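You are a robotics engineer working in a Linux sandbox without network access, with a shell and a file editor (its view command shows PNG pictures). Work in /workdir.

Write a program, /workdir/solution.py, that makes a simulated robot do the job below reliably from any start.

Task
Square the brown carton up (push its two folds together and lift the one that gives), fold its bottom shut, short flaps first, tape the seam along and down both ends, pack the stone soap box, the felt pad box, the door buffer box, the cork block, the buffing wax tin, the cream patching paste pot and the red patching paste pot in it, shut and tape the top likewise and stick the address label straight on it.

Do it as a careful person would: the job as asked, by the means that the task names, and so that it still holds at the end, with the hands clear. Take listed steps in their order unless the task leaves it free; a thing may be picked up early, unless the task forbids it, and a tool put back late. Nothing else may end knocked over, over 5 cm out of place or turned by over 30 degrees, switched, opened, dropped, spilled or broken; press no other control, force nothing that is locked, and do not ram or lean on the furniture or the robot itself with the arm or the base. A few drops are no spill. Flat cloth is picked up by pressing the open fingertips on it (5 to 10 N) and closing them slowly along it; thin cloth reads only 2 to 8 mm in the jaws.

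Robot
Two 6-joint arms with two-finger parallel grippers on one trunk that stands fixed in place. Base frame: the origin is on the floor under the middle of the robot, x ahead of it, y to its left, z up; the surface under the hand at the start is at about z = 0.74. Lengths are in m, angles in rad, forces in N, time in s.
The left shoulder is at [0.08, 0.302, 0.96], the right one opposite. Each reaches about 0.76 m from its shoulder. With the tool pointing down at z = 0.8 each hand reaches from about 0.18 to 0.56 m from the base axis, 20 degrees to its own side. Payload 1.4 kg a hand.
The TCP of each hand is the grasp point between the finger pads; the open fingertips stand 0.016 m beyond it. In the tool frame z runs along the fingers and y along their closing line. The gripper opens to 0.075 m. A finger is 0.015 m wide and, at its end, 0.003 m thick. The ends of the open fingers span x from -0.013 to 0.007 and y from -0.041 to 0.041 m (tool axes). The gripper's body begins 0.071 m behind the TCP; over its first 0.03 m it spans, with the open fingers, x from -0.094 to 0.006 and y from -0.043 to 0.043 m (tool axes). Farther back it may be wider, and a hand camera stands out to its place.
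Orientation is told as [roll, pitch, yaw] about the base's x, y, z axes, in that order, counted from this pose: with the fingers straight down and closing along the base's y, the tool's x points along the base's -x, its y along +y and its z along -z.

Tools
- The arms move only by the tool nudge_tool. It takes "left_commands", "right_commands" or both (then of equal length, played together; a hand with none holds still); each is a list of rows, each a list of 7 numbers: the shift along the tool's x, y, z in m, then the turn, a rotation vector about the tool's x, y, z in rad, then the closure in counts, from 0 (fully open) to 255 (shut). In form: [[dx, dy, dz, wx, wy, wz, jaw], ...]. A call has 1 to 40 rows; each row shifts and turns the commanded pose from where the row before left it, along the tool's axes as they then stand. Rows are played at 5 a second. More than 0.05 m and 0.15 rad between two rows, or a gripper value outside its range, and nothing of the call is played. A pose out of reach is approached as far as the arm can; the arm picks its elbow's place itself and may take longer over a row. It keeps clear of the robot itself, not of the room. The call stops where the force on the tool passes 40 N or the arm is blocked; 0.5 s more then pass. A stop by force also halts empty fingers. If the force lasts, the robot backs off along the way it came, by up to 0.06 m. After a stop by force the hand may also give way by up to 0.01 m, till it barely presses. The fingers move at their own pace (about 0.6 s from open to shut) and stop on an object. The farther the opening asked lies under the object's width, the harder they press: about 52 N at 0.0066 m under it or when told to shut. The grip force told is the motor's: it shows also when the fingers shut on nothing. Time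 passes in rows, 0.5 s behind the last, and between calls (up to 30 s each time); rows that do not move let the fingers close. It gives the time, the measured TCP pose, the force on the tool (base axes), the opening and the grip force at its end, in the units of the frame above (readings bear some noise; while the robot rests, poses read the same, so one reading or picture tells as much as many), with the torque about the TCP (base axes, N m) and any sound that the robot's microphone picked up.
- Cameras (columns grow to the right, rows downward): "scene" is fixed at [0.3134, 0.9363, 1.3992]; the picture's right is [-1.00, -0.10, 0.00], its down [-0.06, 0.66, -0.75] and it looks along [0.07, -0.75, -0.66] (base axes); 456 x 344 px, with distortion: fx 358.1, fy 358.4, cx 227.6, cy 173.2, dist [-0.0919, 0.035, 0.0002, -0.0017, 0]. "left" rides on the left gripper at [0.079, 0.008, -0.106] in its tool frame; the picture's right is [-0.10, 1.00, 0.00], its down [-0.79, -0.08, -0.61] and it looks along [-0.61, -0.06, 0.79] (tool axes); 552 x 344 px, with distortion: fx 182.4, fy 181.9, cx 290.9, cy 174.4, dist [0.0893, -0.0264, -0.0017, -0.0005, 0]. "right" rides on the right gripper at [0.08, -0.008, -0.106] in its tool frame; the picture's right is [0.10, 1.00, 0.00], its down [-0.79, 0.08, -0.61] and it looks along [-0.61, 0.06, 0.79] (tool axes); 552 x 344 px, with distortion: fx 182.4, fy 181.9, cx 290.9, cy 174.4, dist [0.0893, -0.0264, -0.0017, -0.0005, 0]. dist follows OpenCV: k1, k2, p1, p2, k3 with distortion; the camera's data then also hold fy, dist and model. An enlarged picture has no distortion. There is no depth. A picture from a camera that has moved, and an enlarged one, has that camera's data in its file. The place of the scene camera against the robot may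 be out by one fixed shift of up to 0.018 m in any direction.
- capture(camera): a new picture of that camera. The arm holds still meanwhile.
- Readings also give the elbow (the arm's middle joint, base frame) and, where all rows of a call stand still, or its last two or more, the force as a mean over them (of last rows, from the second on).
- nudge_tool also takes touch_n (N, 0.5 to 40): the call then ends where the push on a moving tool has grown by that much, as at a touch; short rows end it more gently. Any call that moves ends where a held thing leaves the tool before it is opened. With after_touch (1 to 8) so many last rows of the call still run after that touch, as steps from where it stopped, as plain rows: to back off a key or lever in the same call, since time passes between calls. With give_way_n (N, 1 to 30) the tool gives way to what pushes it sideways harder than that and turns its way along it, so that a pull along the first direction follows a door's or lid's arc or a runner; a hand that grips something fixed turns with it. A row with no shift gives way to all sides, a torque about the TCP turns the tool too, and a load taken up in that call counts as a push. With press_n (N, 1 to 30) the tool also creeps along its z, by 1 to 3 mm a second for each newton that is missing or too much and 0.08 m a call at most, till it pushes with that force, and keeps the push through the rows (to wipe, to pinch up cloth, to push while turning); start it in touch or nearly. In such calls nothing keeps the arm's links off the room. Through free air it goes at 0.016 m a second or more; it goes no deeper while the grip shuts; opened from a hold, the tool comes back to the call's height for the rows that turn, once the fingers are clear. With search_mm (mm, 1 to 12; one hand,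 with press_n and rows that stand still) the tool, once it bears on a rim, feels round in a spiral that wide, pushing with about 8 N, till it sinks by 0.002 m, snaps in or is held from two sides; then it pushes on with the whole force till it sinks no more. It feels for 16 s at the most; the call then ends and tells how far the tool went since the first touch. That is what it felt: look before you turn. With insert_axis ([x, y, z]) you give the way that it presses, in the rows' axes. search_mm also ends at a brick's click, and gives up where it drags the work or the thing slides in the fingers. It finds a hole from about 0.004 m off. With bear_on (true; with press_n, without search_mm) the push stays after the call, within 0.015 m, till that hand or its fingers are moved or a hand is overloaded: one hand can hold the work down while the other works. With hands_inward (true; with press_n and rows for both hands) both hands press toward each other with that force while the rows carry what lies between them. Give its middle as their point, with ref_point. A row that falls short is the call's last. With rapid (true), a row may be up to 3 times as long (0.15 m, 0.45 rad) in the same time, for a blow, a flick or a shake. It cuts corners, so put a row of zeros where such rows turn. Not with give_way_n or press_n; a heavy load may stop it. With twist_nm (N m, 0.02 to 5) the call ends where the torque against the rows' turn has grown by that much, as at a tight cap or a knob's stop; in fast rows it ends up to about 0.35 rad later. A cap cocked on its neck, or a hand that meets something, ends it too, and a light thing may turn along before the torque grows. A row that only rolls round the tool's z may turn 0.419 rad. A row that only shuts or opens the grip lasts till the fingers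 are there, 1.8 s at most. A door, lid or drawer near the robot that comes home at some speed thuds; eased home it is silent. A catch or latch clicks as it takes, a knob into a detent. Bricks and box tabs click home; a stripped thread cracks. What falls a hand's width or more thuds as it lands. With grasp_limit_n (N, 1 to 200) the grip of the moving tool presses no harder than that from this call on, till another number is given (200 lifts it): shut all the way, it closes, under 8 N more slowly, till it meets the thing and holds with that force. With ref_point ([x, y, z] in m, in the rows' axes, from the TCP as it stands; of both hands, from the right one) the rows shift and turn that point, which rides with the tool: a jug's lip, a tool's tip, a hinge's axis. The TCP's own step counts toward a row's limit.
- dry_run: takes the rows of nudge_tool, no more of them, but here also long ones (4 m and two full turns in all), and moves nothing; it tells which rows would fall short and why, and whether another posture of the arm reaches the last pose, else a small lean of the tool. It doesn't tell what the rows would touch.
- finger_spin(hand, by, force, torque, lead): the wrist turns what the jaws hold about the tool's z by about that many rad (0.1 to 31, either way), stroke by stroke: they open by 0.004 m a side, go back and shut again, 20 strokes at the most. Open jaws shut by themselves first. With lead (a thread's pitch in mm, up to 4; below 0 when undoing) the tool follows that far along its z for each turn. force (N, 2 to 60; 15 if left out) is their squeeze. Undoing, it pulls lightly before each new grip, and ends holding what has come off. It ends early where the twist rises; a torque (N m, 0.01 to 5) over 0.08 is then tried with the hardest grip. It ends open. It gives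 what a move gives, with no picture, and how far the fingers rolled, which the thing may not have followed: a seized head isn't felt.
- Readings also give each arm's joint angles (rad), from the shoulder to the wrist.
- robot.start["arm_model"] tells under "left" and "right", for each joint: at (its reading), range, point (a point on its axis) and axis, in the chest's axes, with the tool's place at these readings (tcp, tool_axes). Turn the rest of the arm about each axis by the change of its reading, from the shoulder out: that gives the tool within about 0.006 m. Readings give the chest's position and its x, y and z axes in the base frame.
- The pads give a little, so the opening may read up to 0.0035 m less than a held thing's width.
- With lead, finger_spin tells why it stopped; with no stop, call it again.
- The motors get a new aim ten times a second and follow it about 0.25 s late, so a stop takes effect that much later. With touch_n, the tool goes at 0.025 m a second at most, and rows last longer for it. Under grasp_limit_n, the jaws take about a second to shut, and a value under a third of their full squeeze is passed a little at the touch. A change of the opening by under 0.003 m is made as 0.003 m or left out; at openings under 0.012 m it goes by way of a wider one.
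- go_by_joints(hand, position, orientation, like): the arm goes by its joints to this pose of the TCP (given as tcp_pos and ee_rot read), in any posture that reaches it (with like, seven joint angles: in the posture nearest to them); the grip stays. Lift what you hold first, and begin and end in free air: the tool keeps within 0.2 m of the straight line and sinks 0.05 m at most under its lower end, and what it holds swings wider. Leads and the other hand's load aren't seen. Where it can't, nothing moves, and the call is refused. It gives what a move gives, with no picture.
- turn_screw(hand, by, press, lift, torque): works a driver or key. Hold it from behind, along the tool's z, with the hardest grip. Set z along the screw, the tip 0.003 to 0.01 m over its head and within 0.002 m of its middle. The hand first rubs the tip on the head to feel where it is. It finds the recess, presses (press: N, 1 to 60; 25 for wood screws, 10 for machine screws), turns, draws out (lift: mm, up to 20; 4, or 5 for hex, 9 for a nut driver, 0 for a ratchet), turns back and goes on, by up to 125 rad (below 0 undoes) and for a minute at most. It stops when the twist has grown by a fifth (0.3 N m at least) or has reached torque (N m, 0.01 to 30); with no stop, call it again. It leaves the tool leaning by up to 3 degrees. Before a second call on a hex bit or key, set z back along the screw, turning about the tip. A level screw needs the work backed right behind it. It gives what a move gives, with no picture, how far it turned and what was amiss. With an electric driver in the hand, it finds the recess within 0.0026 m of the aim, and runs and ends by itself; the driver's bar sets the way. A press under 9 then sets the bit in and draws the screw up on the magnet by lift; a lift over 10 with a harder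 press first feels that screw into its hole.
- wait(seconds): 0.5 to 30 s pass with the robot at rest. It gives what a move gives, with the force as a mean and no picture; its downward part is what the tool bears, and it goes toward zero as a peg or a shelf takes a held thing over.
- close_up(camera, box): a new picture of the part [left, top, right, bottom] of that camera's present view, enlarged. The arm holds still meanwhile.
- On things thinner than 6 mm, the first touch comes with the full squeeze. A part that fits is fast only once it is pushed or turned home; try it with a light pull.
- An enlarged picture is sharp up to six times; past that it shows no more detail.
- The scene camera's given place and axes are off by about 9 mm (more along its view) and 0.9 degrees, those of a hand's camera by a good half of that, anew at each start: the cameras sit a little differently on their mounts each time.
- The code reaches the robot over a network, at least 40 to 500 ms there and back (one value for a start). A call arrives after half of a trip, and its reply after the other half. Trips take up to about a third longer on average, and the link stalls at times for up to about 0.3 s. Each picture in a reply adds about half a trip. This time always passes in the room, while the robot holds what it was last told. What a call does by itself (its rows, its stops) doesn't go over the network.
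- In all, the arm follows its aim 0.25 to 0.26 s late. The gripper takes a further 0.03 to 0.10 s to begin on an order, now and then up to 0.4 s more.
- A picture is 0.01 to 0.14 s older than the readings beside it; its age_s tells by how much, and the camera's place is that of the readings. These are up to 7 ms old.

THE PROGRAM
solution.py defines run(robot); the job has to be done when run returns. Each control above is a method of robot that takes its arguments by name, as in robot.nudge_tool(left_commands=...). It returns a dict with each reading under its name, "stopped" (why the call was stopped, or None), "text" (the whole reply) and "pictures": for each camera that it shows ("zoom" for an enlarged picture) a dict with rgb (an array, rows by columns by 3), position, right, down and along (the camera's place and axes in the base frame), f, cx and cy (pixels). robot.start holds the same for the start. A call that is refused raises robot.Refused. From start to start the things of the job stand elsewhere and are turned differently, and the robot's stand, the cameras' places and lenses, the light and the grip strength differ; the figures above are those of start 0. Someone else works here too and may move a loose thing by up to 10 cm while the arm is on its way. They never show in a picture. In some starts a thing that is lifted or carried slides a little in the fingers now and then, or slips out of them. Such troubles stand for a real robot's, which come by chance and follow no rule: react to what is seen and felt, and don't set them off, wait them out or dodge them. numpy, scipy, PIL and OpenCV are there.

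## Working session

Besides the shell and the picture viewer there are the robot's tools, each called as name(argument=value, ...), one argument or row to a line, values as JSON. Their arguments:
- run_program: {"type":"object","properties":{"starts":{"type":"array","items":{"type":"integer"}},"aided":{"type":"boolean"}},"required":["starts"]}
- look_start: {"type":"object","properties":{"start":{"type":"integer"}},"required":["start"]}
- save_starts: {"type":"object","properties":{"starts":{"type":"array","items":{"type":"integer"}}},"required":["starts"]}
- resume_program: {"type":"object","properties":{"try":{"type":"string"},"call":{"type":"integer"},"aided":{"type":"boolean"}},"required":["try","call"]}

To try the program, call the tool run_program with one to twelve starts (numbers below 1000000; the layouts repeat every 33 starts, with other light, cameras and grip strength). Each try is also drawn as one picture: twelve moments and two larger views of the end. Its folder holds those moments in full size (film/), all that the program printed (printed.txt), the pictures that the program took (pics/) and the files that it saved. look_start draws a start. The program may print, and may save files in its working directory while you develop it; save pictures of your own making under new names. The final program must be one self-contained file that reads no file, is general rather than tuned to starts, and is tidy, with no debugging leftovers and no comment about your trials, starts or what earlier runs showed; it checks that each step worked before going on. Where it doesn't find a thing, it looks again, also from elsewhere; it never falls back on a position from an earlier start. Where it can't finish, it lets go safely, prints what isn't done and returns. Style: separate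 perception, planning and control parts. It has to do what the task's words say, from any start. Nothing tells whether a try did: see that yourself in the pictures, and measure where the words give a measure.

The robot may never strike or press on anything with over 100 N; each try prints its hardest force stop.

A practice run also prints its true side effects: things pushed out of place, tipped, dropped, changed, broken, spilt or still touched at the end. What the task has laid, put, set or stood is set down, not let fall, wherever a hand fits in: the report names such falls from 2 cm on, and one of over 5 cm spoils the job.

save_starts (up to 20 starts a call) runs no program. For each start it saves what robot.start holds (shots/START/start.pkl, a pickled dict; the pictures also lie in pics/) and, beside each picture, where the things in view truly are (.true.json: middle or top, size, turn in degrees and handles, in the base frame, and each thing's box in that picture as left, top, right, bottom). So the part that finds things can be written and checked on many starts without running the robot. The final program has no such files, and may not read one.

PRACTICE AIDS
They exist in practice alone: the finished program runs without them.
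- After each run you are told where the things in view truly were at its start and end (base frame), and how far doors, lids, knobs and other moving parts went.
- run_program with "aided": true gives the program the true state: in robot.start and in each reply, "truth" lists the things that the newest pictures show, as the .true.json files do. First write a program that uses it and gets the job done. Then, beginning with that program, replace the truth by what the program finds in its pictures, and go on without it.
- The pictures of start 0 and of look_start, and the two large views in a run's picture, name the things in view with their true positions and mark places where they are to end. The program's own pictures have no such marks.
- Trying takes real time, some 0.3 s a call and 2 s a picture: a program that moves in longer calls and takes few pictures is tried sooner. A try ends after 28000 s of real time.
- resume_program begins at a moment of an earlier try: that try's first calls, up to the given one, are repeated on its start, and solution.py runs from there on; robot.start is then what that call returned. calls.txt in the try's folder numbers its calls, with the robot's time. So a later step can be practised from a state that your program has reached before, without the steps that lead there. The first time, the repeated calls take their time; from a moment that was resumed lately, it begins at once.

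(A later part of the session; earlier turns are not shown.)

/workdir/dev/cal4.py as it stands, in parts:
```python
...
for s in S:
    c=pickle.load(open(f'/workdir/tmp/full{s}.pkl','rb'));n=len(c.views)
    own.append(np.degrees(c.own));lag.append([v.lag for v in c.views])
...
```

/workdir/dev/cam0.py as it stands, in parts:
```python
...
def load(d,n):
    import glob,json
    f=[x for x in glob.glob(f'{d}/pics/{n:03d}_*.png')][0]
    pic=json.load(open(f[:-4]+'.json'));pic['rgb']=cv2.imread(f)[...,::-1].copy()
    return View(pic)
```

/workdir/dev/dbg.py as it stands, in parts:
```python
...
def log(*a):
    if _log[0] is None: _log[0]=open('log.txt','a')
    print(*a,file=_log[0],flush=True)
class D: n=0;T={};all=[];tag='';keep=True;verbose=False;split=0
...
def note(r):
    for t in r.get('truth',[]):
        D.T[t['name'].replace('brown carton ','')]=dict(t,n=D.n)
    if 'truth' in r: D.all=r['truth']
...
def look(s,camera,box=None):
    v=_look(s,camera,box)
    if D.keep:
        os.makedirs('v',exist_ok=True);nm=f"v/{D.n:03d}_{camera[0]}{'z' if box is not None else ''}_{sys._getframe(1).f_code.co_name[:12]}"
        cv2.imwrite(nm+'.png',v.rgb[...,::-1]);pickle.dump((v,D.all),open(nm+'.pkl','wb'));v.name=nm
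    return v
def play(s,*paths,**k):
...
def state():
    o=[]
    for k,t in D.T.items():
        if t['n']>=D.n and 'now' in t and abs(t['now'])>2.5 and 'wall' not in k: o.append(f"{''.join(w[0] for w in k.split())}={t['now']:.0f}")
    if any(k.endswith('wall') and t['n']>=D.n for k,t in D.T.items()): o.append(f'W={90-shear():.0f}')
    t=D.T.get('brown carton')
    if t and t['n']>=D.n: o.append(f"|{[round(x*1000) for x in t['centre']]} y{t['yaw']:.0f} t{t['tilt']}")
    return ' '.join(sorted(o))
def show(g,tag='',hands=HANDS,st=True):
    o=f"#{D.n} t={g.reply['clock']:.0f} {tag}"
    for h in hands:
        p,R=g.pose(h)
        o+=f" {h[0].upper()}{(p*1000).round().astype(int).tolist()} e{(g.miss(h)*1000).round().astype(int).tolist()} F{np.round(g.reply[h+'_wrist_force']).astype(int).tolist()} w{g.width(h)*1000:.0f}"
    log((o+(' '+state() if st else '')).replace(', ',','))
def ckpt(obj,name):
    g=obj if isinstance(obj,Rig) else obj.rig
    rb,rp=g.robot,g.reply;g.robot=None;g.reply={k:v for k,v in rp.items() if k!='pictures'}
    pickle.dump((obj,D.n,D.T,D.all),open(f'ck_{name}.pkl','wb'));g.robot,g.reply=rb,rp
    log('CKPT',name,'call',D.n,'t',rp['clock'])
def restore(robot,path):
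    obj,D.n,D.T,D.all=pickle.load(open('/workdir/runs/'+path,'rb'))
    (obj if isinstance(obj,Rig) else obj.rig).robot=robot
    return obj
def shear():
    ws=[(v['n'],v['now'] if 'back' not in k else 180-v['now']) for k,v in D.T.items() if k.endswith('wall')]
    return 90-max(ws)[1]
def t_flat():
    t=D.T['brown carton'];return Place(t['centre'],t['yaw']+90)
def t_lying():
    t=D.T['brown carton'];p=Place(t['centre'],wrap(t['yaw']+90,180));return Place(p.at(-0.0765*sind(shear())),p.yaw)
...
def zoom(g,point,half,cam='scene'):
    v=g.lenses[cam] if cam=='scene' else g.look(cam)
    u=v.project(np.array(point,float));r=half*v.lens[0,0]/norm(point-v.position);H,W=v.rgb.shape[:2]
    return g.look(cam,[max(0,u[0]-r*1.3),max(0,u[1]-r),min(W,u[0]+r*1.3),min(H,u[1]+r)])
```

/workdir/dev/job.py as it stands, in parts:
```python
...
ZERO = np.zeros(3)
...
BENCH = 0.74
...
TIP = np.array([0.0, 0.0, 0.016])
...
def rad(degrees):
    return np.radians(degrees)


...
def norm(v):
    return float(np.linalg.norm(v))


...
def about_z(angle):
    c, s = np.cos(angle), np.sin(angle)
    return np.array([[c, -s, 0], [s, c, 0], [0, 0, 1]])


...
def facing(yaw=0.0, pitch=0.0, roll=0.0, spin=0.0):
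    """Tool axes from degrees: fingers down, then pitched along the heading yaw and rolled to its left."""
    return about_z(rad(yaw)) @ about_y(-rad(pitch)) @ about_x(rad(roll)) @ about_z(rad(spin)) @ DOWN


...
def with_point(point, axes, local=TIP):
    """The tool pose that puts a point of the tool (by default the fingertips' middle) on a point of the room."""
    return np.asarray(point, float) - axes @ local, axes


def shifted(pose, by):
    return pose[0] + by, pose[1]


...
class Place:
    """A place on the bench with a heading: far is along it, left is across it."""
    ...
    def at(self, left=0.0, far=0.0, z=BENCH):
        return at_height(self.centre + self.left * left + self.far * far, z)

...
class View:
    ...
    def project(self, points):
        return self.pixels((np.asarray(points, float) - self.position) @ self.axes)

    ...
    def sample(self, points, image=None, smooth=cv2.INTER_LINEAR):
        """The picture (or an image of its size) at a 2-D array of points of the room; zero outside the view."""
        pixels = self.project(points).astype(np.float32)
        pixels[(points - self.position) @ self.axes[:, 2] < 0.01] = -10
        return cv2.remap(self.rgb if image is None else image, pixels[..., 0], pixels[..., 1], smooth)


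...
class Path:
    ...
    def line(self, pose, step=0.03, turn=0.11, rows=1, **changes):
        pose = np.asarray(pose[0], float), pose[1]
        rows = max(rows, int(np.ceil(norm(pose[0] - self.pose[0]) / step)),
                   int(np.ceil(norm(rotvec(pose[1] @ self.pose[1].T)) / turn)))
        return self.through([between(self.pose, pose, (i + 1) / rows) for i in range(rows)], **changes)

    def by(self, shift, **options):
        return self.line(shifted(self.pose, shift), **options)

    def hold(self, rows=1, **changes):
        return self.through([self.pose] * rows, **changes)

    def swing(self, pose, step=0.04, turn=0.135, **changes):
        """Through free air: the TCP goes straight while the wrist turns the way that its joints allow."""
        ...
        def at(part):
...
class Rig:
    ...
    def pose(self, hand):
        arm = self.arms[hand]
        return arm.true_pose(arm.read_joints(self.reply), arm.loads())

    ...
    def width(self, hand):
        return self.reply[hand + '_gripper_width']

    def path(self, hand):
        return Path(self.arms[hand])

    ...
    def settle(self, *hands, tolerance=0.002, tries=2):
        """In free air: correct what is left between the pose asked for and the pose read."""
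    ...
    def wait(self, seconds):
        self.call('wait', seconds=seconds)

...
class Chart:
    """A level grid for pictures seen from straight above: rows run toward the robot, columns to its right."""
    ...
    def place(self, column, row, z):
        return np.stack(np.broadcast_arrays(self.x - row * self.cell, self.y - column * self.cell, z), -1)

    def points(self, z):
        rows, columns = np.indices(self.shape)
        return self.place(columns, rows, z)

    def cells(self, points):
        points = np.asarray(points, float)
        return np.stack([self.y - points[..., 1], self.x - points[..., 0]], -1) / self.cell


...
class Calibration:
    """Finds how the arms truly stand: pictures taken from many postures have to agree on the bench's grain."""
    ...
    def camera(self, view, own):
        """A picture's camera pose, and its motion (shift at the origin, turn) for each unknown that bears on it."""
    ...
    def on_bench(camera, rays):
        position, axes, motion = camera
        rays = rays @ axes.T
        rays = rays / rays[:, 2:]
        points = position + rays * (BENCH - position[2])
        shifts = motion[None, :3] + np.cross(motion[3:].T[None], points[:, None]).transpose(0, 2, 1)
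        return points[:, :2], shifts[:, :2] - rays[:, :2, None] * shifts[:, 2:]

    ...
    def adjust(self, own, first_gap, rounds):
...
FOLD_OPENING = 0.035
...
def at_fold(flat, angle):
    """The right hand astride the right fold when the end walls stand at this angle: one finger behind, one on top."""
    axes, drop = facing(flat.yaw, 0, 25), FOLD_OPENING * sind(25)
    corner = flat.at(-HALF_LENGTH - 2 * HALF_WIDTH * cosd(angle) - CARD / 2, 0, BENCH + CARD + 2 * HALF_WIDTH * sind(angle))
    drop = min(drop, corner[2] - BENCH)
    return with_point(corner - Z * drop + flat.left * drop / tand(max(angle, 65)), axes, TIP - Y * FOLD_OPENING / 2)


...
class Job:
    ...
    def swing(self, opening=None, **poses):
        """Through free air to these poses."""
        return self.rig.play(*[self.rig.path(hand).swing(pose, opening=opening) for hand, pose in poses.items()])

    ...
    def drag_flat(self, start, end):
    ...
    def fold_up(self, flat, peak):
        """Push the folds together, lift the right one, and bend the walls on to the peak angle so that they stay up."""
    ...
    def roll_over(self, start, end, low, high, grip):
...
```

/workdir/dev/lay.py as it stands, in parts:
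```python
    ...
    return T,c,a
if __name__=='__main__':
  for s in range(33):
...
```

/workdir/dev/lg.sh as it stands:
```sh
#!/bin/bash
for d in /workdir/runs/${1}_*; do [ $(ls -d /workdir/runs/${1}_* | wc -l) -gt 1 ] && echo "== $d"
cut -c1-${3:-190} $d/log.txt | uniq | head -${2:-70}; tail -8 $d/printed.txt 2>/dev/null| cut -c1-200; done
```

```bash
cd /workdir; dev/lg.sh 034
```

```text
#49 t=62 fold_up L[471,137,804] e[1,4,-1] F[-8,2,0] w0 R[463,-285,814] e[0,-5,2] F[-9,3,1] w35 W=2 |[468,-6,742] y-91 t0
#50 t=64  .6 L[472,128,755] e[1,6,0] F[-8,4,4] w0 R[461,-268,775] e[-2,0,14] F[2,-1,5] w35 W=2 |[468,-6,742] y-91 t0
#51 t=66  .12 L[464,66,768] e[-6,-53,15] F[-6,4,2] w0 R[463,-203,790] e[0,62,29] F[0,0,2] w35 W=2 |[468,-60,749] y-89 t3
#52 t=68  .18 L[467,61,771] e[-4,-58,18] F[-7,1,1] w0 R[455,-195,804] e[-9,59,15] F[0,1,-4] w35 W=2 |[467,-71,742] y-88 t0
#53 t=70  .24 L[473,83,764] e[3,-36,10] F[-5,1,2] w0 R[460,-193,849] e[-4,29,1] F[0,0,-3] w35 W=2 |[467,-71,742] y-88 t0
#54 t=72  .30 L[474,95,760] e[4,-23,6] F[-4,0,2] w0 R[462,-149,876] e[-4,9,-18] F[-2,0,-3] w35 W=2 |[467,-71,742] y-88 t0
#55 t=74 fold_up L[476,99,759] e[6,-19,4] F[-1,-1,1] w0 R[461,-108,885] e[-6,2,-18] F[-10,-1,-1] w35 W=2 |[467,-71,742] y-88 t0
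#56 t=76  .6 L[470,166,835] e[-1,-2,-1] F[-1,-1,-2] w0 W=2 |[467,-71,742] y-88 t0
#57 t=77 fold_up L[474,190,885] e[2,-2,1] F[0,-1,-2] w0 W=2 |[467,-71,742] y-88 t0
#58 t=79  .6 R[464,-52,871] e[-4,-4,-15] F[-9,-4,-1] w35 W=2 |[467,-71,742] y-88 t0
#59 t=81  .12 R[465,-26,844] e[-3,-9,-15] F[-9,-4,-1] w35 W=2 |[467,-71,742] y-88 t0
#60 t=83  .18 R[465,-59,871] e[-2,-6,-18] F[9,4,1] w35 W=2 |[467,-71,742] y-88 t0
#61 t=85  .24 R[466,-99,906] e[-1,-2,-6] F[0,0,-3] w75 W=2 |[467,-71,742] y-88 t0
#62 t=87  .30 R[464,-177,964] e[-1,-1,0] F[7,2,2] w75 W=2 |[467,-71,742] y-88 t0
#63 t=88 fold_up R[465,-207,979] e[0,-1,-1] F[5,1,2] w75 W=2 |[467,-71,742] y-88 t0
#65 t=92  L[473,190,887] e[2,-1,3] F[1,0,-2] w0 R[465,-207,979] e[1,-1,-1] F[5,2,2] w75 W=2 |[467,-71,742] y-88 t0
CKPT sq call 65 t 92.2
#66 t=96 swing L[459,34,896] e[-1,1,-4] F[-1,1,2] w55 R[472,-328,898] e[0,-1,-2] F[0,-1,2] w55 W=2 |[467,-71,742] y-88 t0
#67 t=97 roll_over L[461,1,849] e[0,-2,-1] F[-2,2,4] w55 R[470,-297,851] e[-2,1,2] F[0,-1,2] w55 W=2 |[467,-71,742] y-88 t0
#68 t=98 settle R[471,-297,850] e[0,0,1] F[1,-2,2] w55 W=2 |[467,-71,742] y-88 t0
#69 t=100 roll_over L[451,-33,856] e[-11,-17,7] F[-3,1,2] w55 R[463,-260,845] e[-8,18,-4] F[1,0,-3] w55 W=2 |[467,-71,742] y-88 t0
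#70 t=103  .8 L[460,2,918] e[-13,-18,7] F[-2,0,-3] w55 R[471,-222,911] e[-9,19,1] F[-1,0,-3] w55 W=2 |[467,-71,742] y-88 t0
#71 t=105  .16 L[475,51,940] e[-10,-18,10] F[-7,-1,0] w55 R[483,-173,937] e[-6,19,8] F[-8,2,1] w55 W=2 |[467,-71,742] y-88 t0
#72 t=108  .24 L[485,101,911] e[-6,-18,9] F[-9,-2,1] w55 R[490,-124,911] e[-2,19,9] F[-8,0,1] w55 W=2 |[467,-71,742] y-88 t0
#73 t=110  .32 L[493,124,876] e[2,-7,7] F[-1,0,2] w55 R[492,-120,876] e[1,11,6] F[-1,1,3] w55 W=2 |[467,-71,742] y-88 t0
#74 t=113  .40 L[464,196,899] e[-1,0,-4] F[7,1,-1] w55 R[466,-197,898] e[2,-1,-5] F[6,-1,0] w55 W=2 |[467,-71,742] y-88 t0
#75 t=115  .48 L[406,267,971] e[-1,-2,-2] F[5,-1,3] w55 R[413,-271,972] e[6,-2,0] F[5,-1,1] w55 W=2 |[467,-71,742] y-88 t0
#76 t=117 roll_over L[359,330,1031] e[-1,0,1] F[3,1,3] w55 R[362,-332,1033] e[2,-2,3] F[2,-2,4] w55 W=2 |[467,-71,742] y-88 t0
#77 t=117  L[359,330,1031] e[-1,0,1] F[3,1,3] w55 R[362,-332,1033] e[2,-2,3] F[2,-2,4] w55 W=2 |[467,-71,742] y-88 t0
CKPT t1 call 77 t 117.0
```

```bash
cd /workdir; cat > solution.py <<'E'
import sys; sys.path.insert(0,'/workdir/dev')
from dbg import *
def run(robot):
    j=restore(robot,'033_start9/ck_drag.pkl');g=rig=j.rig
    D.verbose=True;flat=t_flat();fold=at_fold(flat,0)
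    rig.play(rig.path('left').swing((np.array([.33,-.02,.87]),facing(-45,55,0))),rig.path('right').swing(shifted(fold, Z * 0.05 - flat.left * 0.018), opening=FOLD_OPENING))
    for dz in (0.03,0.01,0.005,0.005):
        rig.play(rig.path('right').by(-Z*dz))
    P=flat.at(-0.267,0,0.75)
    zoom(g,P,0.05,'left');zoom(g,P,0.05,'right');zoom(g,P,0.07)
    p,R=g.pose('right')
    pickle.dump((p,R,flat,g.width('right')),open('p.pkl','wb'))
E
cat > dev/ov.py <<'E'
from dbg import *
import glob
def draw(v,im,pts,col,closed=False):
    pts=np.array(pts,float)
    if closed: pts=np.vstack([pts,pts[:1]])
    P=np.vstack([np.linspace(a,b,12) for a,b in zip(pts,pts[1:])]) if len(pts)>1 else pts
    u=v.project(P)
    if len(u)==1: cv2.circle(im,tuple((u[0]*16).astype(int)),40,col,1,cv2.LINE_AA,4)
    else: cv2.polylines(im,[(u*16).astype(np.int32)],False,col,1,cv2.LINE_AA,4)
def views(run,pat='*'): return [pickle.load(open(f,'rb'))[0] for f in sorted(glob.glob(f'/workdir/runs/{run}/v/{pat}.pkl'))]
def save(ims,cols=3,sc=1,name='m'):
    H=max(i.shape[0] for i in ims);W=max(i.shape[1] for i in ims)
    ims=[cv2.copyMakeBorder(i,0,H-i.shape[0],0,W-i.shape[1],0) for i in ims]
    while len(ims)%cols: ims.append(np.zeros_like(ims[0]))
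    m=np.vstack([np.hstack(ims[i:i+cols]) for i in range(0,len(ims),cols)])
    if sc!=1: m=cv2.resize(m,None,fx=sc,fy=sc,interpolation=cv2.INTER_AREA)
    cv2.imwrite(f'/workdir/tmp/{name}.png',m[...,::-1])
E
```

```text
(no output)
```

resume_program(
  try="runs/033_start9",
  call=48,
  aided=true,
)

```text
start 9: the program ran to its end; ended at 68 s after 10 calls; force stops 0; side effects: cp gun is still touched; picture: runs/035_start9/film.png
truly, at the start (base frame, m): brown carton middle [0.498, -0.03, 0.742], turned -98.0 degrees; stone soap box middle [0.429, 0.272, 0.754], turned -140.0 degrees; brown carton inside top [0.454, -0.024, 0.818], turned -98.0 degrees; felt pad box middle [0.559, 0.254, 0.756], turned 136.0 degrees; door buffer box middle [0.51, 0.42, 0.752], turned 135.0 degrees; cork block middle [0.682, 0.232, 0.753], turned 36.0 degrees; buffing wax tin middle [0.374, 0.162, 0.755], turned 38.0 degrees; patching paste pot middle [0.417, 0.404, 0.76], turned 57.0 degrees; patching paste pot middle [0.702, 0.341, 0.76], turned -101.0 degrees; address label middle [0.611, -0.557, 0.815], turned -79.0 degrees; brown carton front bottom flap middle [0.41, -0.018, 0.742], turned to 0.0 degrees (shut 90.0, open 0.0); brown carton back bottom flap middle [0.389, -0.166, 0.751], turned to 0.0 degrees (shut 90.0, open 0.0); brown carton left bottom flap middle [0.419, 0.016, 0.748], turned to 0.0 degrees (shut 90.0, open 0.0); brown carton back wall middle [0.477, -0.179, 0.751], turned to 178.0 degrees (shut 90.0, open 0.0); brown carton left wall middle [0.503, 0.005, 0.748], turned to 2.0 degrees (shut 90.0, open 0.0); brown carton right wall middle [0.472, -0.214, 0.744], turned to 2.0 degrees (shut 90.0, open 0.0)
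truly, at the end (base frame, m): stone soap box middle [0.429, 0.272, 0.754], turned -140.0 degrees; brown carton inside top [0.423, -0.006, 0.818], turned -91.0 degrees; felt pad box middle [0.559, 0.254, 0.756], turned 136.0 degrees; door buffer box middle [0.51, 0.42, 0.752], turned 135.0 degrees; cork block middle [0.682, 0.232, 0.753], turned 36.0 degrees; buffing wax tin middle [0.374, 0.162, 0.755], turned 38.0 degrees; patching paste pot middle [0.417, 0.404, 0.76], turned 57.0 degrees; patching paste pot middle [0.702, 0.341, 0.76], turned -101.0 degrees; address label middle [0.611, -0.557, 0.815], turned -79.0 degrees; red tape gun middle [0.504, -0.367, 0.771], turned 7.0 degrees; brown carton right wall middle [0.466, -0.191, 0.744], turned to 2.0 degrees (shut 90.0, open 0.0); brown carton right bottom flap middle [0.381, -0.19, 0.744], turned to 0.0 degrees (shut 90.0, open 0.0); brown carton front bottom flap middle [0.379, -0.005, 0.742], turned to 0.1 degrees (shut 90.0, open 0.0); brown carton back wall middle [0.466, -0.156, 0.751], turned to 178.0 degrees (shut 90.0, open 0.0); brown carton left bottom flap middle [0.383, 0.03, 0.748], turned to 0.0 degrees (shut 90.0, open 0.0); brown carton right top flap middle [0.551, -0.192, 0.744], turned to -0.0 degrees (shut 90.0, open 0.0)
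truly, parts that move: brown carton front bottom flap turns from 90 (shut) to 0 (open) degrees: 0 at the start, 0 to 0.1 on the way, 0.1 at the end; brown carton back bottom flap turns from 90 (shut) to 0 (open) degrees: 0 at the start, 0 to 0 on the way, 0 at the end; brown carton left bottom flap turns from 90 (shut) to 0 (open) degrees: 0 at the start, 0 to 0 on the way, 0 at the end; brown carton back wall turns from 90 (shut) to 0 (open) degrees: 178 at the start, 178 to 178 on the way, 178 at the end; brown carton left wall turns from 90 (shut) to 0 (open) degrees: 2 at the start, 2 to 2 on the way, 2 at the end; brown carton right wall turns from 90 (shut) to 0 (open) degrees: 2 at the start, 2 to 2 on the way, 2 at the end; brown carton back top flap turns from 90 (shut) to 0 (open) degrees: 0 at the start, 0 to 0 on the way, 0 at the end; brown carton right bottom flap turns from 90 (shut) to 0 (open) degrees: 0 at the start, 0 to 0 on the way, 0 at the end
```

```bash
cd /workdir; dev/lg.sh 035; cd dev; python3 - <<'E'
from ov import *
p,R,flat,w=pickle.load(open('/workdir/runs/035_start9/p.pkl','rb'));ims=[]
for v in views('035_start9','*z_*'):
    im=v.rgb.copy()
    draw(v,im,[flat.at(-.265,-.05,.748),flat.at(-.265,.05,.748)],(0,255,0))
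    for s in (-1,1): draw(v,im,[p+R@[-.007,s*w/2,.016],p+R@[.006,s*w/2,.016]],(255,0,255))
    ims.append(im)
save(ims)
E
```

```text
#49 t=63 run L[327,-18,866] e[-3,2,-4] F[3,-4,-2] w0 R[463,-285,813] e[0,-5,1] F[-9,2,1] w35 W=2 |[468,-6,742] y-91 t0
#50 t=64 run R[463,-284,783] e[0,-4,1] F[-1,0,2] w35 W=2 |[468,-6,742] y-91 t0
#51 t=65 run R[464,-284,781] e[1,-4,9] F[1,0,5] w35 W=2 |[468,-6,742] y-91 t0
#52 t=66 run R[464,-283,781] e[1,-3,14] F[-1,-1,6] w35 W=2 |[468,-6,742] y-91 t0
#53 t=67 run R[464,-280,781] e[1,0,19] F[-3,0,9] w35 W=2 |[468,-6,742] y-91 t0
```

View /workdir/tmp/m.png

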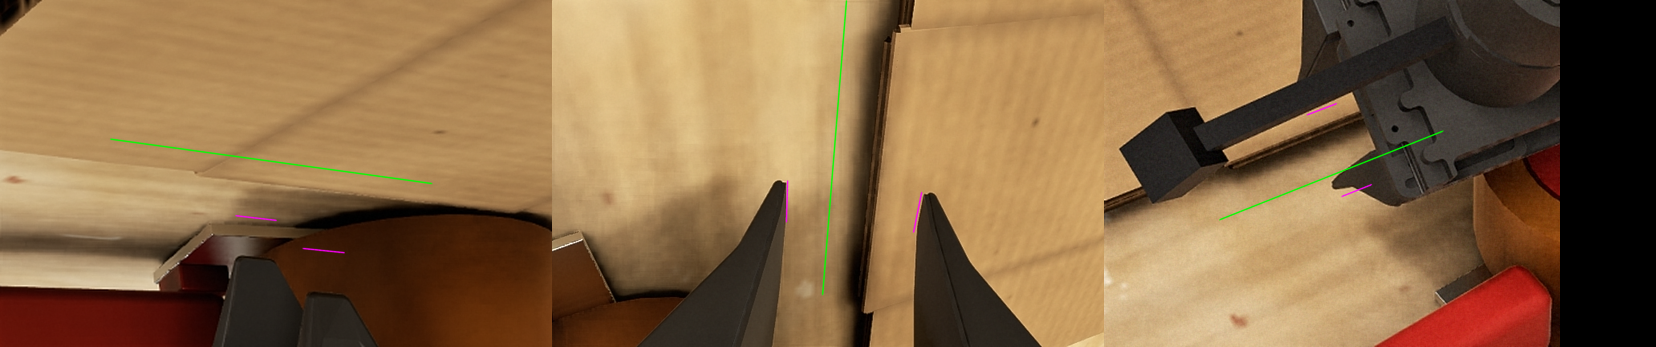

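```bash
cd /workdir/dev; cat > cal5.py <<'E'
from ov import *
def check(views,truth):
    T={t['name']:t for t in truth};o=[]
    for name,z,r,test in (('buffing wax tin',.77,.027,lambda h,s,v:(abs(h-24)<5)&(s>170)),('red tape gun',.794,.036,lambda h,s,v:((h<5)|(h>174))&(s>150))):
        if name not in T: continue
        t=T[name];c=np.array(t['centre'])
        if 'gun' in name: c=Place(c,t['yaw']).at(.008,.033)
        ch=Chart((c[0]-.06,c[0]+.06),(c[1]-.06,c[1]+.06),.0005);E=[]
        for v in views:
            if np.hypot(*(v.position-c)[:2])>0.6*(v.position[2]-z)+.03: continue
            im=v.sample(ch.points(z));hsv=cv2.cvtColor(im,cv2.COLOR_RGB2HSV).astype(int)
            m=test(*hsv.transpose(2,0,1)).astype(np.uint8);m=cv2.morphologyEx(m,cv2.MORPH_CLOSE,np.ones((21,21)))
            if m.sum()<5000: continue
            d=cv2.distanceTransform(m,cv2.DIST_L2,5);rr,cc=np.nonzero(d>d.max()-1)
            if abs(d.max()*.0005-r)<.006: E.append((v.camera[0],((ch.place(cc.mean(),rr.mean(),z)-c)[:2]*1e3).round().astype(int).tolist()))
        o.append(name[-3:]+' '+' '.join(f'{a}{b}' for a,b in E[:7]))
    return ' | '.join(o).replace(', ',',')
if __name__=='__main__':
  ims=[]
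  for s in (9,0,17,5,22,30):
    c=pickle.load(open(f'/workdir/tmp/full{s}.pkl','rb'));tr=[t for v in c.views for t in v.truth]
    print(s,check(c.views,tr))
    t=[t for t in tr if t['name']=='brown carton'][0];P=Place(t['centre'],t['yaw']+90)
    for h in HANDS:
        ch=Chart((P.centre[0]-.17,P.centre[0]+.17),(P.centre[1]-.3,P.centre[1]+.15),.0008)
        vs=[v for v in c.views if v.camera==h];S=np.array([v.sample(ch.points(.751)) for v in vs],np.float32);S[S.max(3)<70]=np.nan
        im=np.nan_to_num(np.nanmedian(S,0)).astype(np.uint8)
        cv2.polylines(im,[(ch.cells([P.at(a,b) for a,b in ((.11,.126),(.11,-.126),(-.26,-.126),(-.26,.126))])*16).astype(np.int32)],True,(0,255,0),1,cv2.LINE_AA,4)
        if s in (9,0,17): ims.append(im)
  save(ims[::2]+ims[1::2],3)
E
python3 cal5.py 2>&1 | grep -v -i warn
```

```text
  im=np.nan_to_num(np.nanmedian(S,0)).astype(np.uint8)
9 tin l[8,8] l[8,5] | gun r[17,12] r[17,12] r[17,13]
0 tin l[-16,-3] l[-13,-3] l[-11,-3] l[-13,-2] l[-14,-4] l[-12,1] l[-14,-2] | gun r[-9,0]
17 tin l[11,-16] l[8,-14] | gun r[-7,-13] r[-8,-14] r[-7,-14] r[-7,-14] r[-7,-13]
5 tin l[0,7] l[5,7] l[3,6] | gun r[9,6] r[9,5] r[9,6] r[10,3]
22 tin l[20,-9] l[21,-10] l[19,-9] | gun l[5,-6]
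30 tin l[-17,1] l[-17,1] l[-16,2] l[-17,1] l[-17,1] | gun r[-12,5] r[-12,4] r[-11,2]
```

View /workdir/tmp/m.png

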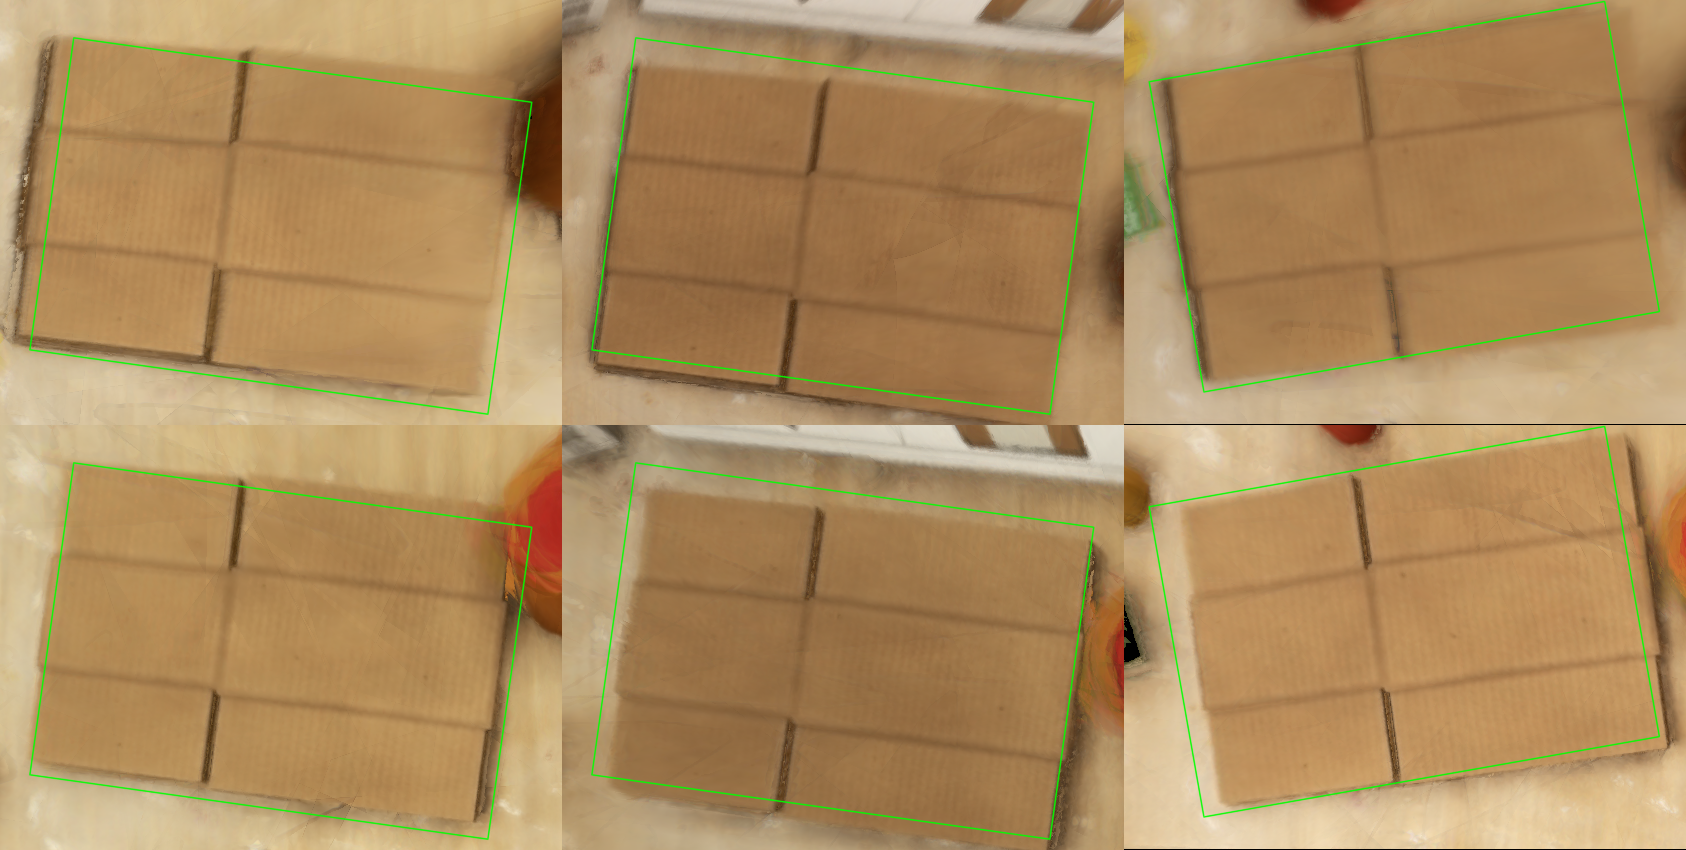

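```bash
cd /workdir/dev; cat > cal6.py <<'E'
from dbg import *
import copy
for s in (9,0,17,5,22,30):
    c0=pickle.load(open(f'/workdir/tmp/full{s}.pkl','rb'));c0.grains=[];o=[]
    for dz in (-.016,-.008,0,.008,.016):
        job.BENCH=.74+dz;c=copy.deepcopy(c0);c.SPREAD=Calibration.SPREAD;own=c.own.copy();c.adjust(own,.005,8)
        cams=[c.camera(v,own[i]) for i,v in enumerate(c.views)]
        g=np.concatenate([np.linalg.norm(c.on_bench(cams[i],a)[0]-c.on_bench(cams[j],b)[0],axis=1) for i,j,a,b in c.pairs])
        o.append(((own/rad(.12))**2).sum()+.25*(g**2/(g**2+.0006**2)).sum())
    print(s,(np.array(o)-min(o)).round())
E
OMP_NUM_THREADS=1 python3 cal6.py
```

```text
9 [377. 125.   0.  89. 292.]
0 [457. 222.  27.   0. 127.]
17 [309. 128.   0.  49. 216.]
5 [319. 102.   0. 110. 292.]
22 [219.  88.   0.  42. 209.]
30 [291. 166.  20.   0. 107.]
```

```bash
cd /workdir; python3 - <<'E'
p='dev/dbg.py';s=open(p).read()
s=s.replace("""        D.T[t['name']""","""        t=dict(t)
        for k in ('centre','top'):
            if k in t: t[k]=(about_z(rad(D.fix[2]))@t[k]+[D.fix[0],D.fix[1],0]).round(4).tolist()
        if 'yaw' in t: t['yaw']+=D.fix[2]
        D.T[t['name']""").replace("split=0","split=0;fix=(.009,.001,1.2)")
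open(p,'w').write(s)
E
cat > solution.py <<'E'
import sys; sys.path.insert(0,'/workdir/dev')
from dbg import *
def run(robot):
    j=restore(robot,'033_start9/ck_survey.pkl');g=j.rig;g.look('scene')
    j.drag_flat(t_flat(),Place([.46,0.05],0));g.look('scene');ckpt(j,'drag')
    D.verbose=True;D.split=7
    j.fold_up(t_flat(),135);g.look('scene');g.wait(3);show(g);ckpt(j,'sq');D.split=12
    j.roll_over(t_lying(),Place([.46,0.0],0),(-.126,-.0783),(.126,.0783),(0,0.03));g.look('scene');show(g);ckpt(j,'t1')
E
```

```text
(no output)
```

resume_program(
  try="runs/033_start9",
  call=45,
  aided=true,
)

```text
start 9: the program ran to its end; ended at 115 s after 30 calls; force stops 0; side effects: none; picture: runs/036_start9/film.png
truly, at the start (base frame, m): brown carton middle [0.498, -0.03, 0.742], turned -98.0 degrees; stone soap box middle [0.429, 0.272, 0.754], turned -140.0 degrees; brown carton inside top [0.454, -0.024, 0.818], turned -98.0 degrees; felt pad box middle [0.559, 0.254, 0.756], turned 136.0 degrees; door buffer box middle [0.51, 0.42, 0.752], turned 135.0 degrees; cork block middle [0.682, 0.232, 0.753], turned 36.0 degrees; buffing wax tin middle [0.374, 0.162, 0.755], turned 38.0 degrees; patching paste pot middle [0.417, 0.404, 0.76], turned 57.0 degrees; patching paste pot middle [0.702, 0.341, 0.76], turned -101.0 degrees; address label middle [0.611, -0.557, 0.815], turned -79.0 degrees; brown carton front bottom flap middle [0.41, -0.018, 0.742], turned to 0.0 degrees (shut 90.0, open 0.0); brown carton back bottom flap middle [0.389, -0.166, 0.751], turned to 0.0 degrees (shut 90.0, open 0.0); brown carton left bottom flap middle [0.419, 0.016, 0.748], turned to 0.0 degrees (shut 90.0, open 0.0); brown carton back wall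 middle [0.477, -0.179, 0.751], turned to 178.0 degrees (shut 90.0, open 0.0); brown carton left wall middle [0.503, 0.005, 0.748], turned to 2.0 degrees (shut 90.0, open 0.0); brown carton right wall middle [0.472, -0.214, 0.744], turned to 2.0 degrees (shut 90.0, open 0.0)
truly, at the end (base frame, m): brown carton middle [0.463, 0.152, 0.765], turned -91.0 degrees; stone soap box middle [0.429, 0.272, 0.754], turned -141.0 degrees; brown carton inside top [0.417, 0.145, 0.841], turned -91.0 degrees; felt pad box middle [0.559, 0.254, 0.756], turned 136.0 degrees; door buffer box middle [0.51, 0.42, 0.752], turned 135.0 degrees; cork block middle [0.682, 0.232, 0.753], turned 36.0 degrees; buffing wax tin middle [0.372, 0.24, 0.755], turned 29.0 degrees; patching paste pot middle [0.417, 0.404, 0.76], turned 57.0 degrees; patching paste pot middle [0.702, 0.341, 0.76], turned -101.0 degrees; address label middle [0.611, -0.557, 0.815], turned -79.0 degrees; brown carton left bottom flap middle [0.378, 0.188, 0.775], turned to -0.5 degrees (shut 90.0, open 0.0); brown carton left wall middle [0.463, 0.187, 0.776], turned to 2.0 degrees (shut 90.0, open 0.0); brown carton front bottom flap middle [0.374, 0.154, 0.765], turned to 0.9 degrees (shut 90.0, open 0.0); red tape gun middle [0.504, -0.369, 0.769], turned 7.0 degrees; brown carton left top flap middle [0.548, 0.185, 0.776], turned to -0.2 degrees (shut 90.0, open 0.0); brown carton front top flap middle [0.551, 0.151, 0.766], turned to 0.6 degrees (shut 90.0, open 0.0)
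truly, parts that move: brown carton front bottom flap turns from 90 (shut) to 0 (open) degrees: 0 at the start, 0 to 0.9 on the way, 0.9 at the end; brown carton back bottom flap turns from 90 (shut) to 0 (open) degrees: 0 at the start, 0 to 0.1 on the way, 0.1 at the end; brown carton left bottom flap turns from 90 (shut) to 0 (open) degrees: 0 at the start, -0.5 to 0 on the way, -0.5 at the end; brown carton back wall turns from 90 (shut) to 0 (open) degrees: 178 at the start, 177.8 to 178 on the way, 178 at the end; brown carton left wall turns from 90 (shut) to 0 (open) degrees: 2 at the start, 2 to 2.2 on the way, 2 at the end; brown carton right wall turns from 90 (shut) to 0 (open) degrees: 2 at the start, 2 to 2 on the way, 2 at the end; brown carton back top flap turns from 90 (shut) to 0 (open) degrees: 0 at the start, -0.1 to 0 on the way, -0.1 at the end; brown carton left top flap turns from 90 (shut) to 0 (open) degrees: 0 at the start, -0.2 to 0 on the way, -0.2 at the end
```

```bash
cd /workdir; dev/lg.sh 036
```

```text
CKPT drag call 49 t 60.5
#50 t=62 fold_up L[469,179,802] e[-1,5,-2] F[-6,1,0] w0 R[472,-243,814] e[1,-5,2] F[-7,0,1] w35 W=2 |[470,36,742] y-90 t0
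#51 t=64  .7 L[471,169,755] e[1,11,0] F[-7,3,4] w0 R[472,-220,763] e[1,0,1] F[2,-1,0] w35 W=2 |[470,36,742] y-90 t0
#52 t=66  .14 L[468,148,756] e[-2,-10,2] F[-4,14,2] w0 R[470,-206,766] e[-1,9,0] F[2,-15,-2] w36 W=2 |[469,39,742] y-90 t0
#53 t=69  .21 L[470,152,755] e[0,-7,1] F[-8,8,2] w0 R[472,-203,812] e[1,-3,-5] F[0,-11,-2] w36 W=2 |[469,40,755] y-90 t7
#54 t=71  .28 L[471,156,755] e[1,-3,0] F[-3,4,3] w0 R[476,-184,862] e[5,-48,-22] F[3,-13,1] w36 W=2 |[470,47,771] y-89 t15
#55 t=73 fold_up L[471,166,755] e[1,7,0] F[-2,6,6] w0 R[476,-162,878] e[5,-98,-27] F[-9,-21,5] w37 W=2 |[471,58,776] y-90 t18
#56 t=75  .7 L[471,251,848] e[2,31,-13] F[-1,5,-3] w0 W=2 |[468,139,839] y-91 t3
#57 t=76 fold_up L[471,259,874] e[1,27,-12] F[-1,4,-3] w0 W=2 |[468,146,857] y-91 t2
#58 t=78  .7 R[471,-62,846] e[0,-68,-36] F[-12,-18,-2] w36 W=2 |[468,176,845] y-91 t6
#59 t=81  .14 R[468,18,843] e[-2,-8,-16] F[-9,-5,0] w35 W=2 |[469,163,765] y-90 t6
#60 t=83  .21 R[470,-49,888] e[-1,-5,-14] F[10,4,1] w35 W=2 |[469,163,765] y-90 t6
#61 t=85  .28 R[472,-104,945] e[1,1,-3] F[9,3,3] w75 W=2 |[469,163,765] y-90 t6
#62 t=87 fold_up R[470,-164,979] e[-1,0,-1] F[6,2,2] w75 W=2 |[469,163,765] y-90 t6
#64 t=91  L[470,236,881] e[0,3,-3] F[2,0,-2] w0 R[471,-164,979] e[0,0,-1] F[5,2,2] w75 W=2 |[469,163,765] y-90 t6
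CKPT sq call 64 t 90.6
#65 t=94 swing L[463,266,898] e[-1,-1,-2] F[0,2,3] w55 R[466,-94,896] e[1,0,-4] F[-4,0,3] w55 W=2 |[469,163,765] y-90 t6
#66 t=95 roll_over L[461,235,848] e[-4,-2,-2] F[1,1,3] w55 R[467,-63,847] e[1,1,-3] F[-2,-1,3] w55 W=2 |[469,163,765] y-90 t6
#67 t=96 settle L[466,238,852] e[1,1,2] F[-3,0,4] w55 R[466,-65,846] e[1,-1,-4] F[3,0,-4] w55 W=2 |[469,163,765] y-90 t6
#68 t=98 settle L[465,236,850] e[1,-1,0] F[-3,0,4] w55 R[464,-65,848] e[-1,-1,-2] F[4,1,-5] w55 W=2 |[469,163,765] y-90 t6
#69 t=100 roll_over L[455,201,849] e[-10,-16,-1] F[-1,1,2] w55 R[456,-28,855] e[-10,16,5] F[-2,0,1] w55 W=2 |[469,163,765] y-90 t6
#70 t=103  .12 L[473,163,931] e[-9,-18,5] F[-6,-1,0] w55 R[471,-62,932] e[-11,18,6] F[-1,1,-4] w55 W=2 |[469,163,765] y-90 t6
#71 t=106  .24 L[488,120,910] e[-4,-18,8] F[-9,-2,1] w55 R[485,-104,914] e[-7,19,11] F[-9,1,0] w55 W=2 |[469,163,765] y-90 t6
#72 t=110  .36 L[493,161,871] e[2,1,1] F[-9,-4,1] w55 R[494,-162,876] e[3,-1,6] F[-9,3,2] w55 W=2 |[469,163,765] y-90 t6
#73 t=113  .48 L[410,269,972] e[3,0,-1] F[6,0,2] w55 R[407,-270,974] e[1,-1,2] F[5,0,1] w55 W=2 |[469,163,765] y-90 t6
#74 t=115 roll_over L[361,331,1033] e[2,1,3] F[2,2,4] w55 R[359,-331,1035] e[-1,-1,5] F[3,-1,4] w55 W=2 |[469,163,765] y-90 t6
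#75 t=115  L[361,331,1033] e[2,1,3] F[2,2,4] w55 R[359,-331,1035] e[-1,-1,5] F[3,-1,4] w55 W=2 |[469,163,765] y-90 t6
CKPT t1 call 75 t 115.0
```

```bash
cd /workdir; sed -i "s/W={90-shear():.0f}/W={90-shear():.1f}/" dev/dbg.py; cat > solution.py <<'E'
import sys; sys.path.insert(0,'/workdir/dev')
from dbg import *
def run(robot):
    j=restore(robot,'036_start9/ck_drag.pkl');g=rig=j.rig
    trials=[('flat side',facing(0,0,3,-90),TIP+X*.006,0.0,0),('closed roll0',facing(0,0,0),TIP+Y*.003,0.0,0),('closed roll 30 z4',facing(0,0,30),TIP+Y*.003,0.006,0),('open roll25 z8',facing(0,0,25),TIP-Y*.0175,0.008,.035)]
    for name,R,loc,z,op in trials:
        flat=t_flat();log(name);R=about_z(rad(flat.yaw))@R
        if 'flat' in name: log(R[:,0])
        stop=with_point(flat.at(0.11,0,BENCH+.003),facing(flat.yaw,0,-35),TIP-Y*.003)
        fold=with_point(flat.at(-.261,0,BENCH+z),R,loc)
        rig.play(rig.path('left').swing(shifted(stop,flat.left*.012+Z*.04),opening=0),rig.path('right').swing(shifted(fold,Z*.04-flat.left*.012),opening=op))
        rig.play(rig.path('left').by(-Z*.04,rows=4).hold(2,push=-Z*1.5),rig.path('right').by(-Z*.04,rows=4));rig.settle('right',tolerance=.001)
        rig.play(rig.path('left').line(stop,rows=3),rig.path('right').line(fold,rows=3));show(g,'touch')
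        for F,dz in ((8,0),(15,0),(15,.01),(24,0)):
            rig.play(rig.path('left').hold(3,push=-Z*2-flat.left*F),rig.path('right').by(Z*dz,rows=3,push=flat.left*F));show(g,f'F{F}')
            if 90-shear()>4: break
        rig.play(rig.path('left').hold(4,push=ZERO).by(flat.left*.012).by(Z*.04),rig.path('right').line(fold,rows=4,push=ZERO).by(-flat.left*.015).by(Z*.04));log(state())
E
```

```text
(no output)
```

resume_program(
  try="runs/036_start9",
  call=49,
  aided=true,
)

```text
start 9: the program ran to its end; ended at 123 s after 40 calls; force stops 0; side effects: none; picture: runs/037_start9/film.png
truly, at the start (base frame, m): brown carton middle [0.498, -0.03, 0.742], turned -98.0 degrees; stone soap box middle [0.429, 0.272, 0.754], turned -140.0 degrees; brown carton inside top [0.454, -0.024, 0.818], turned -98.0 degrees; felt pad box middle [0.559, 0.254, 0.756], turned 136.0 degrees; door buffer box middle [0.51, 0.42, 0.752], turned 135.0 degrees; cork block middle [0.682, 0.232, 0.753], turned 36.0 degrees; buffing wax tin middle [0.374, 0.162, 0.755], turned 38.0 degrees; patching paste pot middle [0.417, 0.404, 0.76], turned 57.0 degrees; patching paste pot middle [0.702, 0.341, 0.76], turned -101.0 degrees; address label middle [0.611, -0.557, 0.815], turned -79.0 degrees; brown carton front bottom flap middle [0.41, -0.018, 0.742], turned to 0.0 degrees (shut 90.0, open 0.0); brown carton back bottom flap middle [0.389, -0.166, 0.751], turned to 0.0 degrees (shut 90.0, open 0.0); brown carton left bottom flap middle [0.419, 0.016, 0.748], turned to 0.0 degrees (shut 90.0, open 0.0); brown carton back wall middle [0.477, -0.179, 0.751], turned to 178.0 degrees (shut 90.0, open 0.0); brown carton left wall middle [0.503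, 0.005, 0.748], turned to 2.0 degrees (shut 90.0, open 0.0); brown carton right wall middle [0.472, -0.214, 0.744], turned to 2.0 degrees (shut 90.0, open 0.0)
truly, at the end (base frame, m): brown carton middle [0.459, 0.036, 0.742], turned -89.0 degrees; stone soap box middle [0.429, 0.272, 0.754], turned -140.0 degrees; brown carton inside top [0.414, 0.035, 0.818], turned -89.0 degrees; felt pad box middle [0.559, 0.254, 0.756], turned 136.0 degrees; door buffer box middle [0.51, 0.42, 0.752], turned 135.0 degrees; cork block middle [0.682, 0.232, 0.753], turned 36.0 degrees; buffing wax tin middle [0.374, 0.172, 0.755], turned 33.0 degrees; patching paste pot middle [0.417, 0.404, 0.76], turned 57.0 degrees; patching paste pot middle [0.702, 0.341, 0.76], turned -101.0 degrees; address label middle [0.611, -0.557, 0.815], turned -79.0 degrees; brown carton right wall middle [0.461, -0.149, 0.744], turned to 2.0 degrees (shut 90.0, open 0.0); brown carton left wall middle [0.459, 0.071, 0.748], turned to 2.0 degrees (shut 90.0, open 0.0); brown carton back wall middle [0.46, -0.114, 0.751], turned to 178.0 degrees (shut 90.0, open 0.0); brown carton right bottom flap middle [0.376, -0.15, 0.744], turned to -0.0 degrees (shut 90.0, open 0.0); brown carton right top flap middle [0.546, -0.148, 0.744], turned to -0.0 degrees (shut 90.0, open 0.0); brown carton left bottom flap middle [0.374, 0.07, 0.748], turned to 0.0 degrees (shut 90.0, open 0.0)
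truly, parts that move: brown carton front bottom flap turns from 90 (shut) to 0 (open) degrees: 0 at the start, 0 to 0.1 on the way, 0.1 at the end; brown carton back bottom flap turns from 90 (shut) to 0 (open) degrees: 0 at the start, 0 to 0 on the way, 0 at the end; brown carton left bottom flap turns from 90 (shut) to 0 (open) degrees: 0 at the start, 0 to 0 on the way, 0 at the end; brown carton back wall turns from 90 (shut) to 0 (open) degrees: 178 at the start, 174.6 to 178 on the way, 178 at the end; brown carton left wall turns from 90 (shut) to 0 (open) degrees: 2 at the start, 2 to 5.4 on the way, 2 at the end; brown carton right wall turns from 90 (shut) to 0 (open) degrees: 2 at the start, 2 to 2 on the way, 2 at the end; brown carton right bottom flap turns from 90 (shut) to 0 (open) degrees: -0 at the start, -0 to -0 on the way, -0 at the end; brown carton back top flap turns from 90 (shut) to 0 (open) degrees: 0 at the start, 0 to 0 on the way, 0 at the end
```

```bash
cd /workdir; dev/lg.sh 037
```

```text
flat side
[-0.0035  0.9986  0.0523]
#54 t=69 touch L[470,171,754] e[0,14,-1] F[-2,4,6] w0 R[469,-233,754] e[-2,-1,-2] F[-2,-1,2] w0 W=2.0 |[470,36,742] y-90 t0
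#55 t=71 F8 L[468,155,755] e[-2,-2,0] F[-1,7,3] w0 R[469,-224,755] e[-3,9,0] F[0,-8,4] w0 W=2.0 |[468,40,742] y-90 t0
#56 t=72 F15 L[467,152,755] e[-3,-5,1] F[-3,14,4] w0 R[469,-222,756] e[-3,11,0] F[0,-14,2] w0 W=2.0 |[468,40,742] y-90 t0
#57 t=74 F15 L[467,152,755] e[-3,-5,1] F[-4,15,4] w0 R[469,-222,762] e[-3,11,-4] F[2,-13,-4] w0 W=2.0 |[468,40,744] y-90 t1
#58 t=75 F24 L[466,150,756] e[-5,-8,1] F[1,24,4] w0 R[470,-219,764] e[-2,13,-2] F[1,-23,-2] w0 W=2.0 |[468,40,744] y-90 t1
W=2.0 |[469, 40, 742] y-90 t0
closed roll0
#64 t=86 touch L[468,171,754] e[0,10,-1] F[5,4,4] w0 R[468,-226,754] e[-2,-1,-2] F[-8,-2,2] w0 W=2.0 |[469,40,742] y-90 t0
#65 t=87 F8 L[466,158,754] e[-3,-4,0] F[1,7,2] w0 R[469,-217,755] e[-1,8,-1] F[-9,-9,1] w0 W=2.0 |[468,43,742] y-89 t0
#66 t=89 F15 L[465,156,755] e[-4,-6,1] F[0,14,3] w0 R[469,-215,755] e[-1,10,-1] F[-6,-15,2] w0 W=2.0 |[468,43,742] y-89 t0
#67 t=90 F15 L[465,156,755] e[-4,-6,1] F[-1,15,4] w0 R[469,-215,757] e[-1,10,-9] F[3,-12,-3] w0 W=2.0 |[468,43,742] y-89 t0
#68 t=92 F24 L[464,153,756] e[-5,-8,1] F[-2,22,4] w0 R[469,-212,759] e[-2,13,-7] F[0,-23,-2] w0 W=3.4 |[468,43,742] y-89 t0
W=2.0 |[468, 43, 742] y-89 t0
closed roll 30 z4
#74 t=101 touch L[462,172,754] e[-3,8,-1] F[-3,3,4] w0 R[473,-229,755] e[-1,0,-4] F[7,-1,-2] w0 W=2.0 |[468,43,742] y-89 t0
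#75 t=102 F8 L[462,162,754] e[-4,-2,0] F[1,9,4] w0 R[471,-219,757] e[-3,11,-2] F[6,-6,-2] w0 W=2.0 |[467,48,742] y-89 t0
#76 t=104 F15 L[461,160,755] e[-5,-4,1] F[-1,13,5] w0 R[471,-217,757] e[-3,13,-1] F[8,-14,-1] w0 W=2.0 |[467,48,742] y-89 t0
#77 t=105 F15 L[461,160,755] e[-5,-4,1] F[0,14,4] w0 R[470,-217,763] e[-4,13,-5] F[2,-13,-4] w0 W=2.0 |[466,48,744] y-89 t1
#78 t=106 F24 L[459,158,755] e[-7,-7,1] F[4,23,4] w0 R[471,-214,767] e[-4,16,-1] F[3,-21,0] w0 W=5.4 |[466,48,742] y-89 t0
W=2.0 |[467, 46, 742] y-89 t0
open roll25 z8
#84 t=115 touch L[463,169,754] e[-1,2,-1] F[0,1,2] w0 R[472,-207,768] e[0,-1,-2] F[4,-1,-1] w35 W=2.0 |[467,46,742] y-89 t0
#85 t=117 F8 L[461,162,755] e[-3,-5,0] F[-1,7,1] w0 R[472,-200,769] e[-1,7,-1] F[6,-8,-1] w36 W=2.0 |[467,47,742] y-89 t0
#86 t=118 F15 L[460,160,755] e[-4,-8,0] F[-5,12,3] w0 R[472,-197,769] e[-1,9,-1] F[6,-13,-1] w36 W=2.0 |[467,47,742] y-88 t0
#87 t=120 F15 L[460,160,754] e[-5,-8,0] F[-4,13,4] w0 R[470,-197,774] e[-3,9,-6] F[0,-13,-3] w36 W=3.7 |[467,47,742] y-89 t0
#88 t=121 F24 L[459,157,756] e[-6,-10,1] F[1,21,3] w0 R[470,-194,779] e[-3,12,-1] F[-1,-21,-2] w37 W=5.3 |[467,47,742] y-89 t0
W=2.0 |[467, 47, 742] y-88 t0
```

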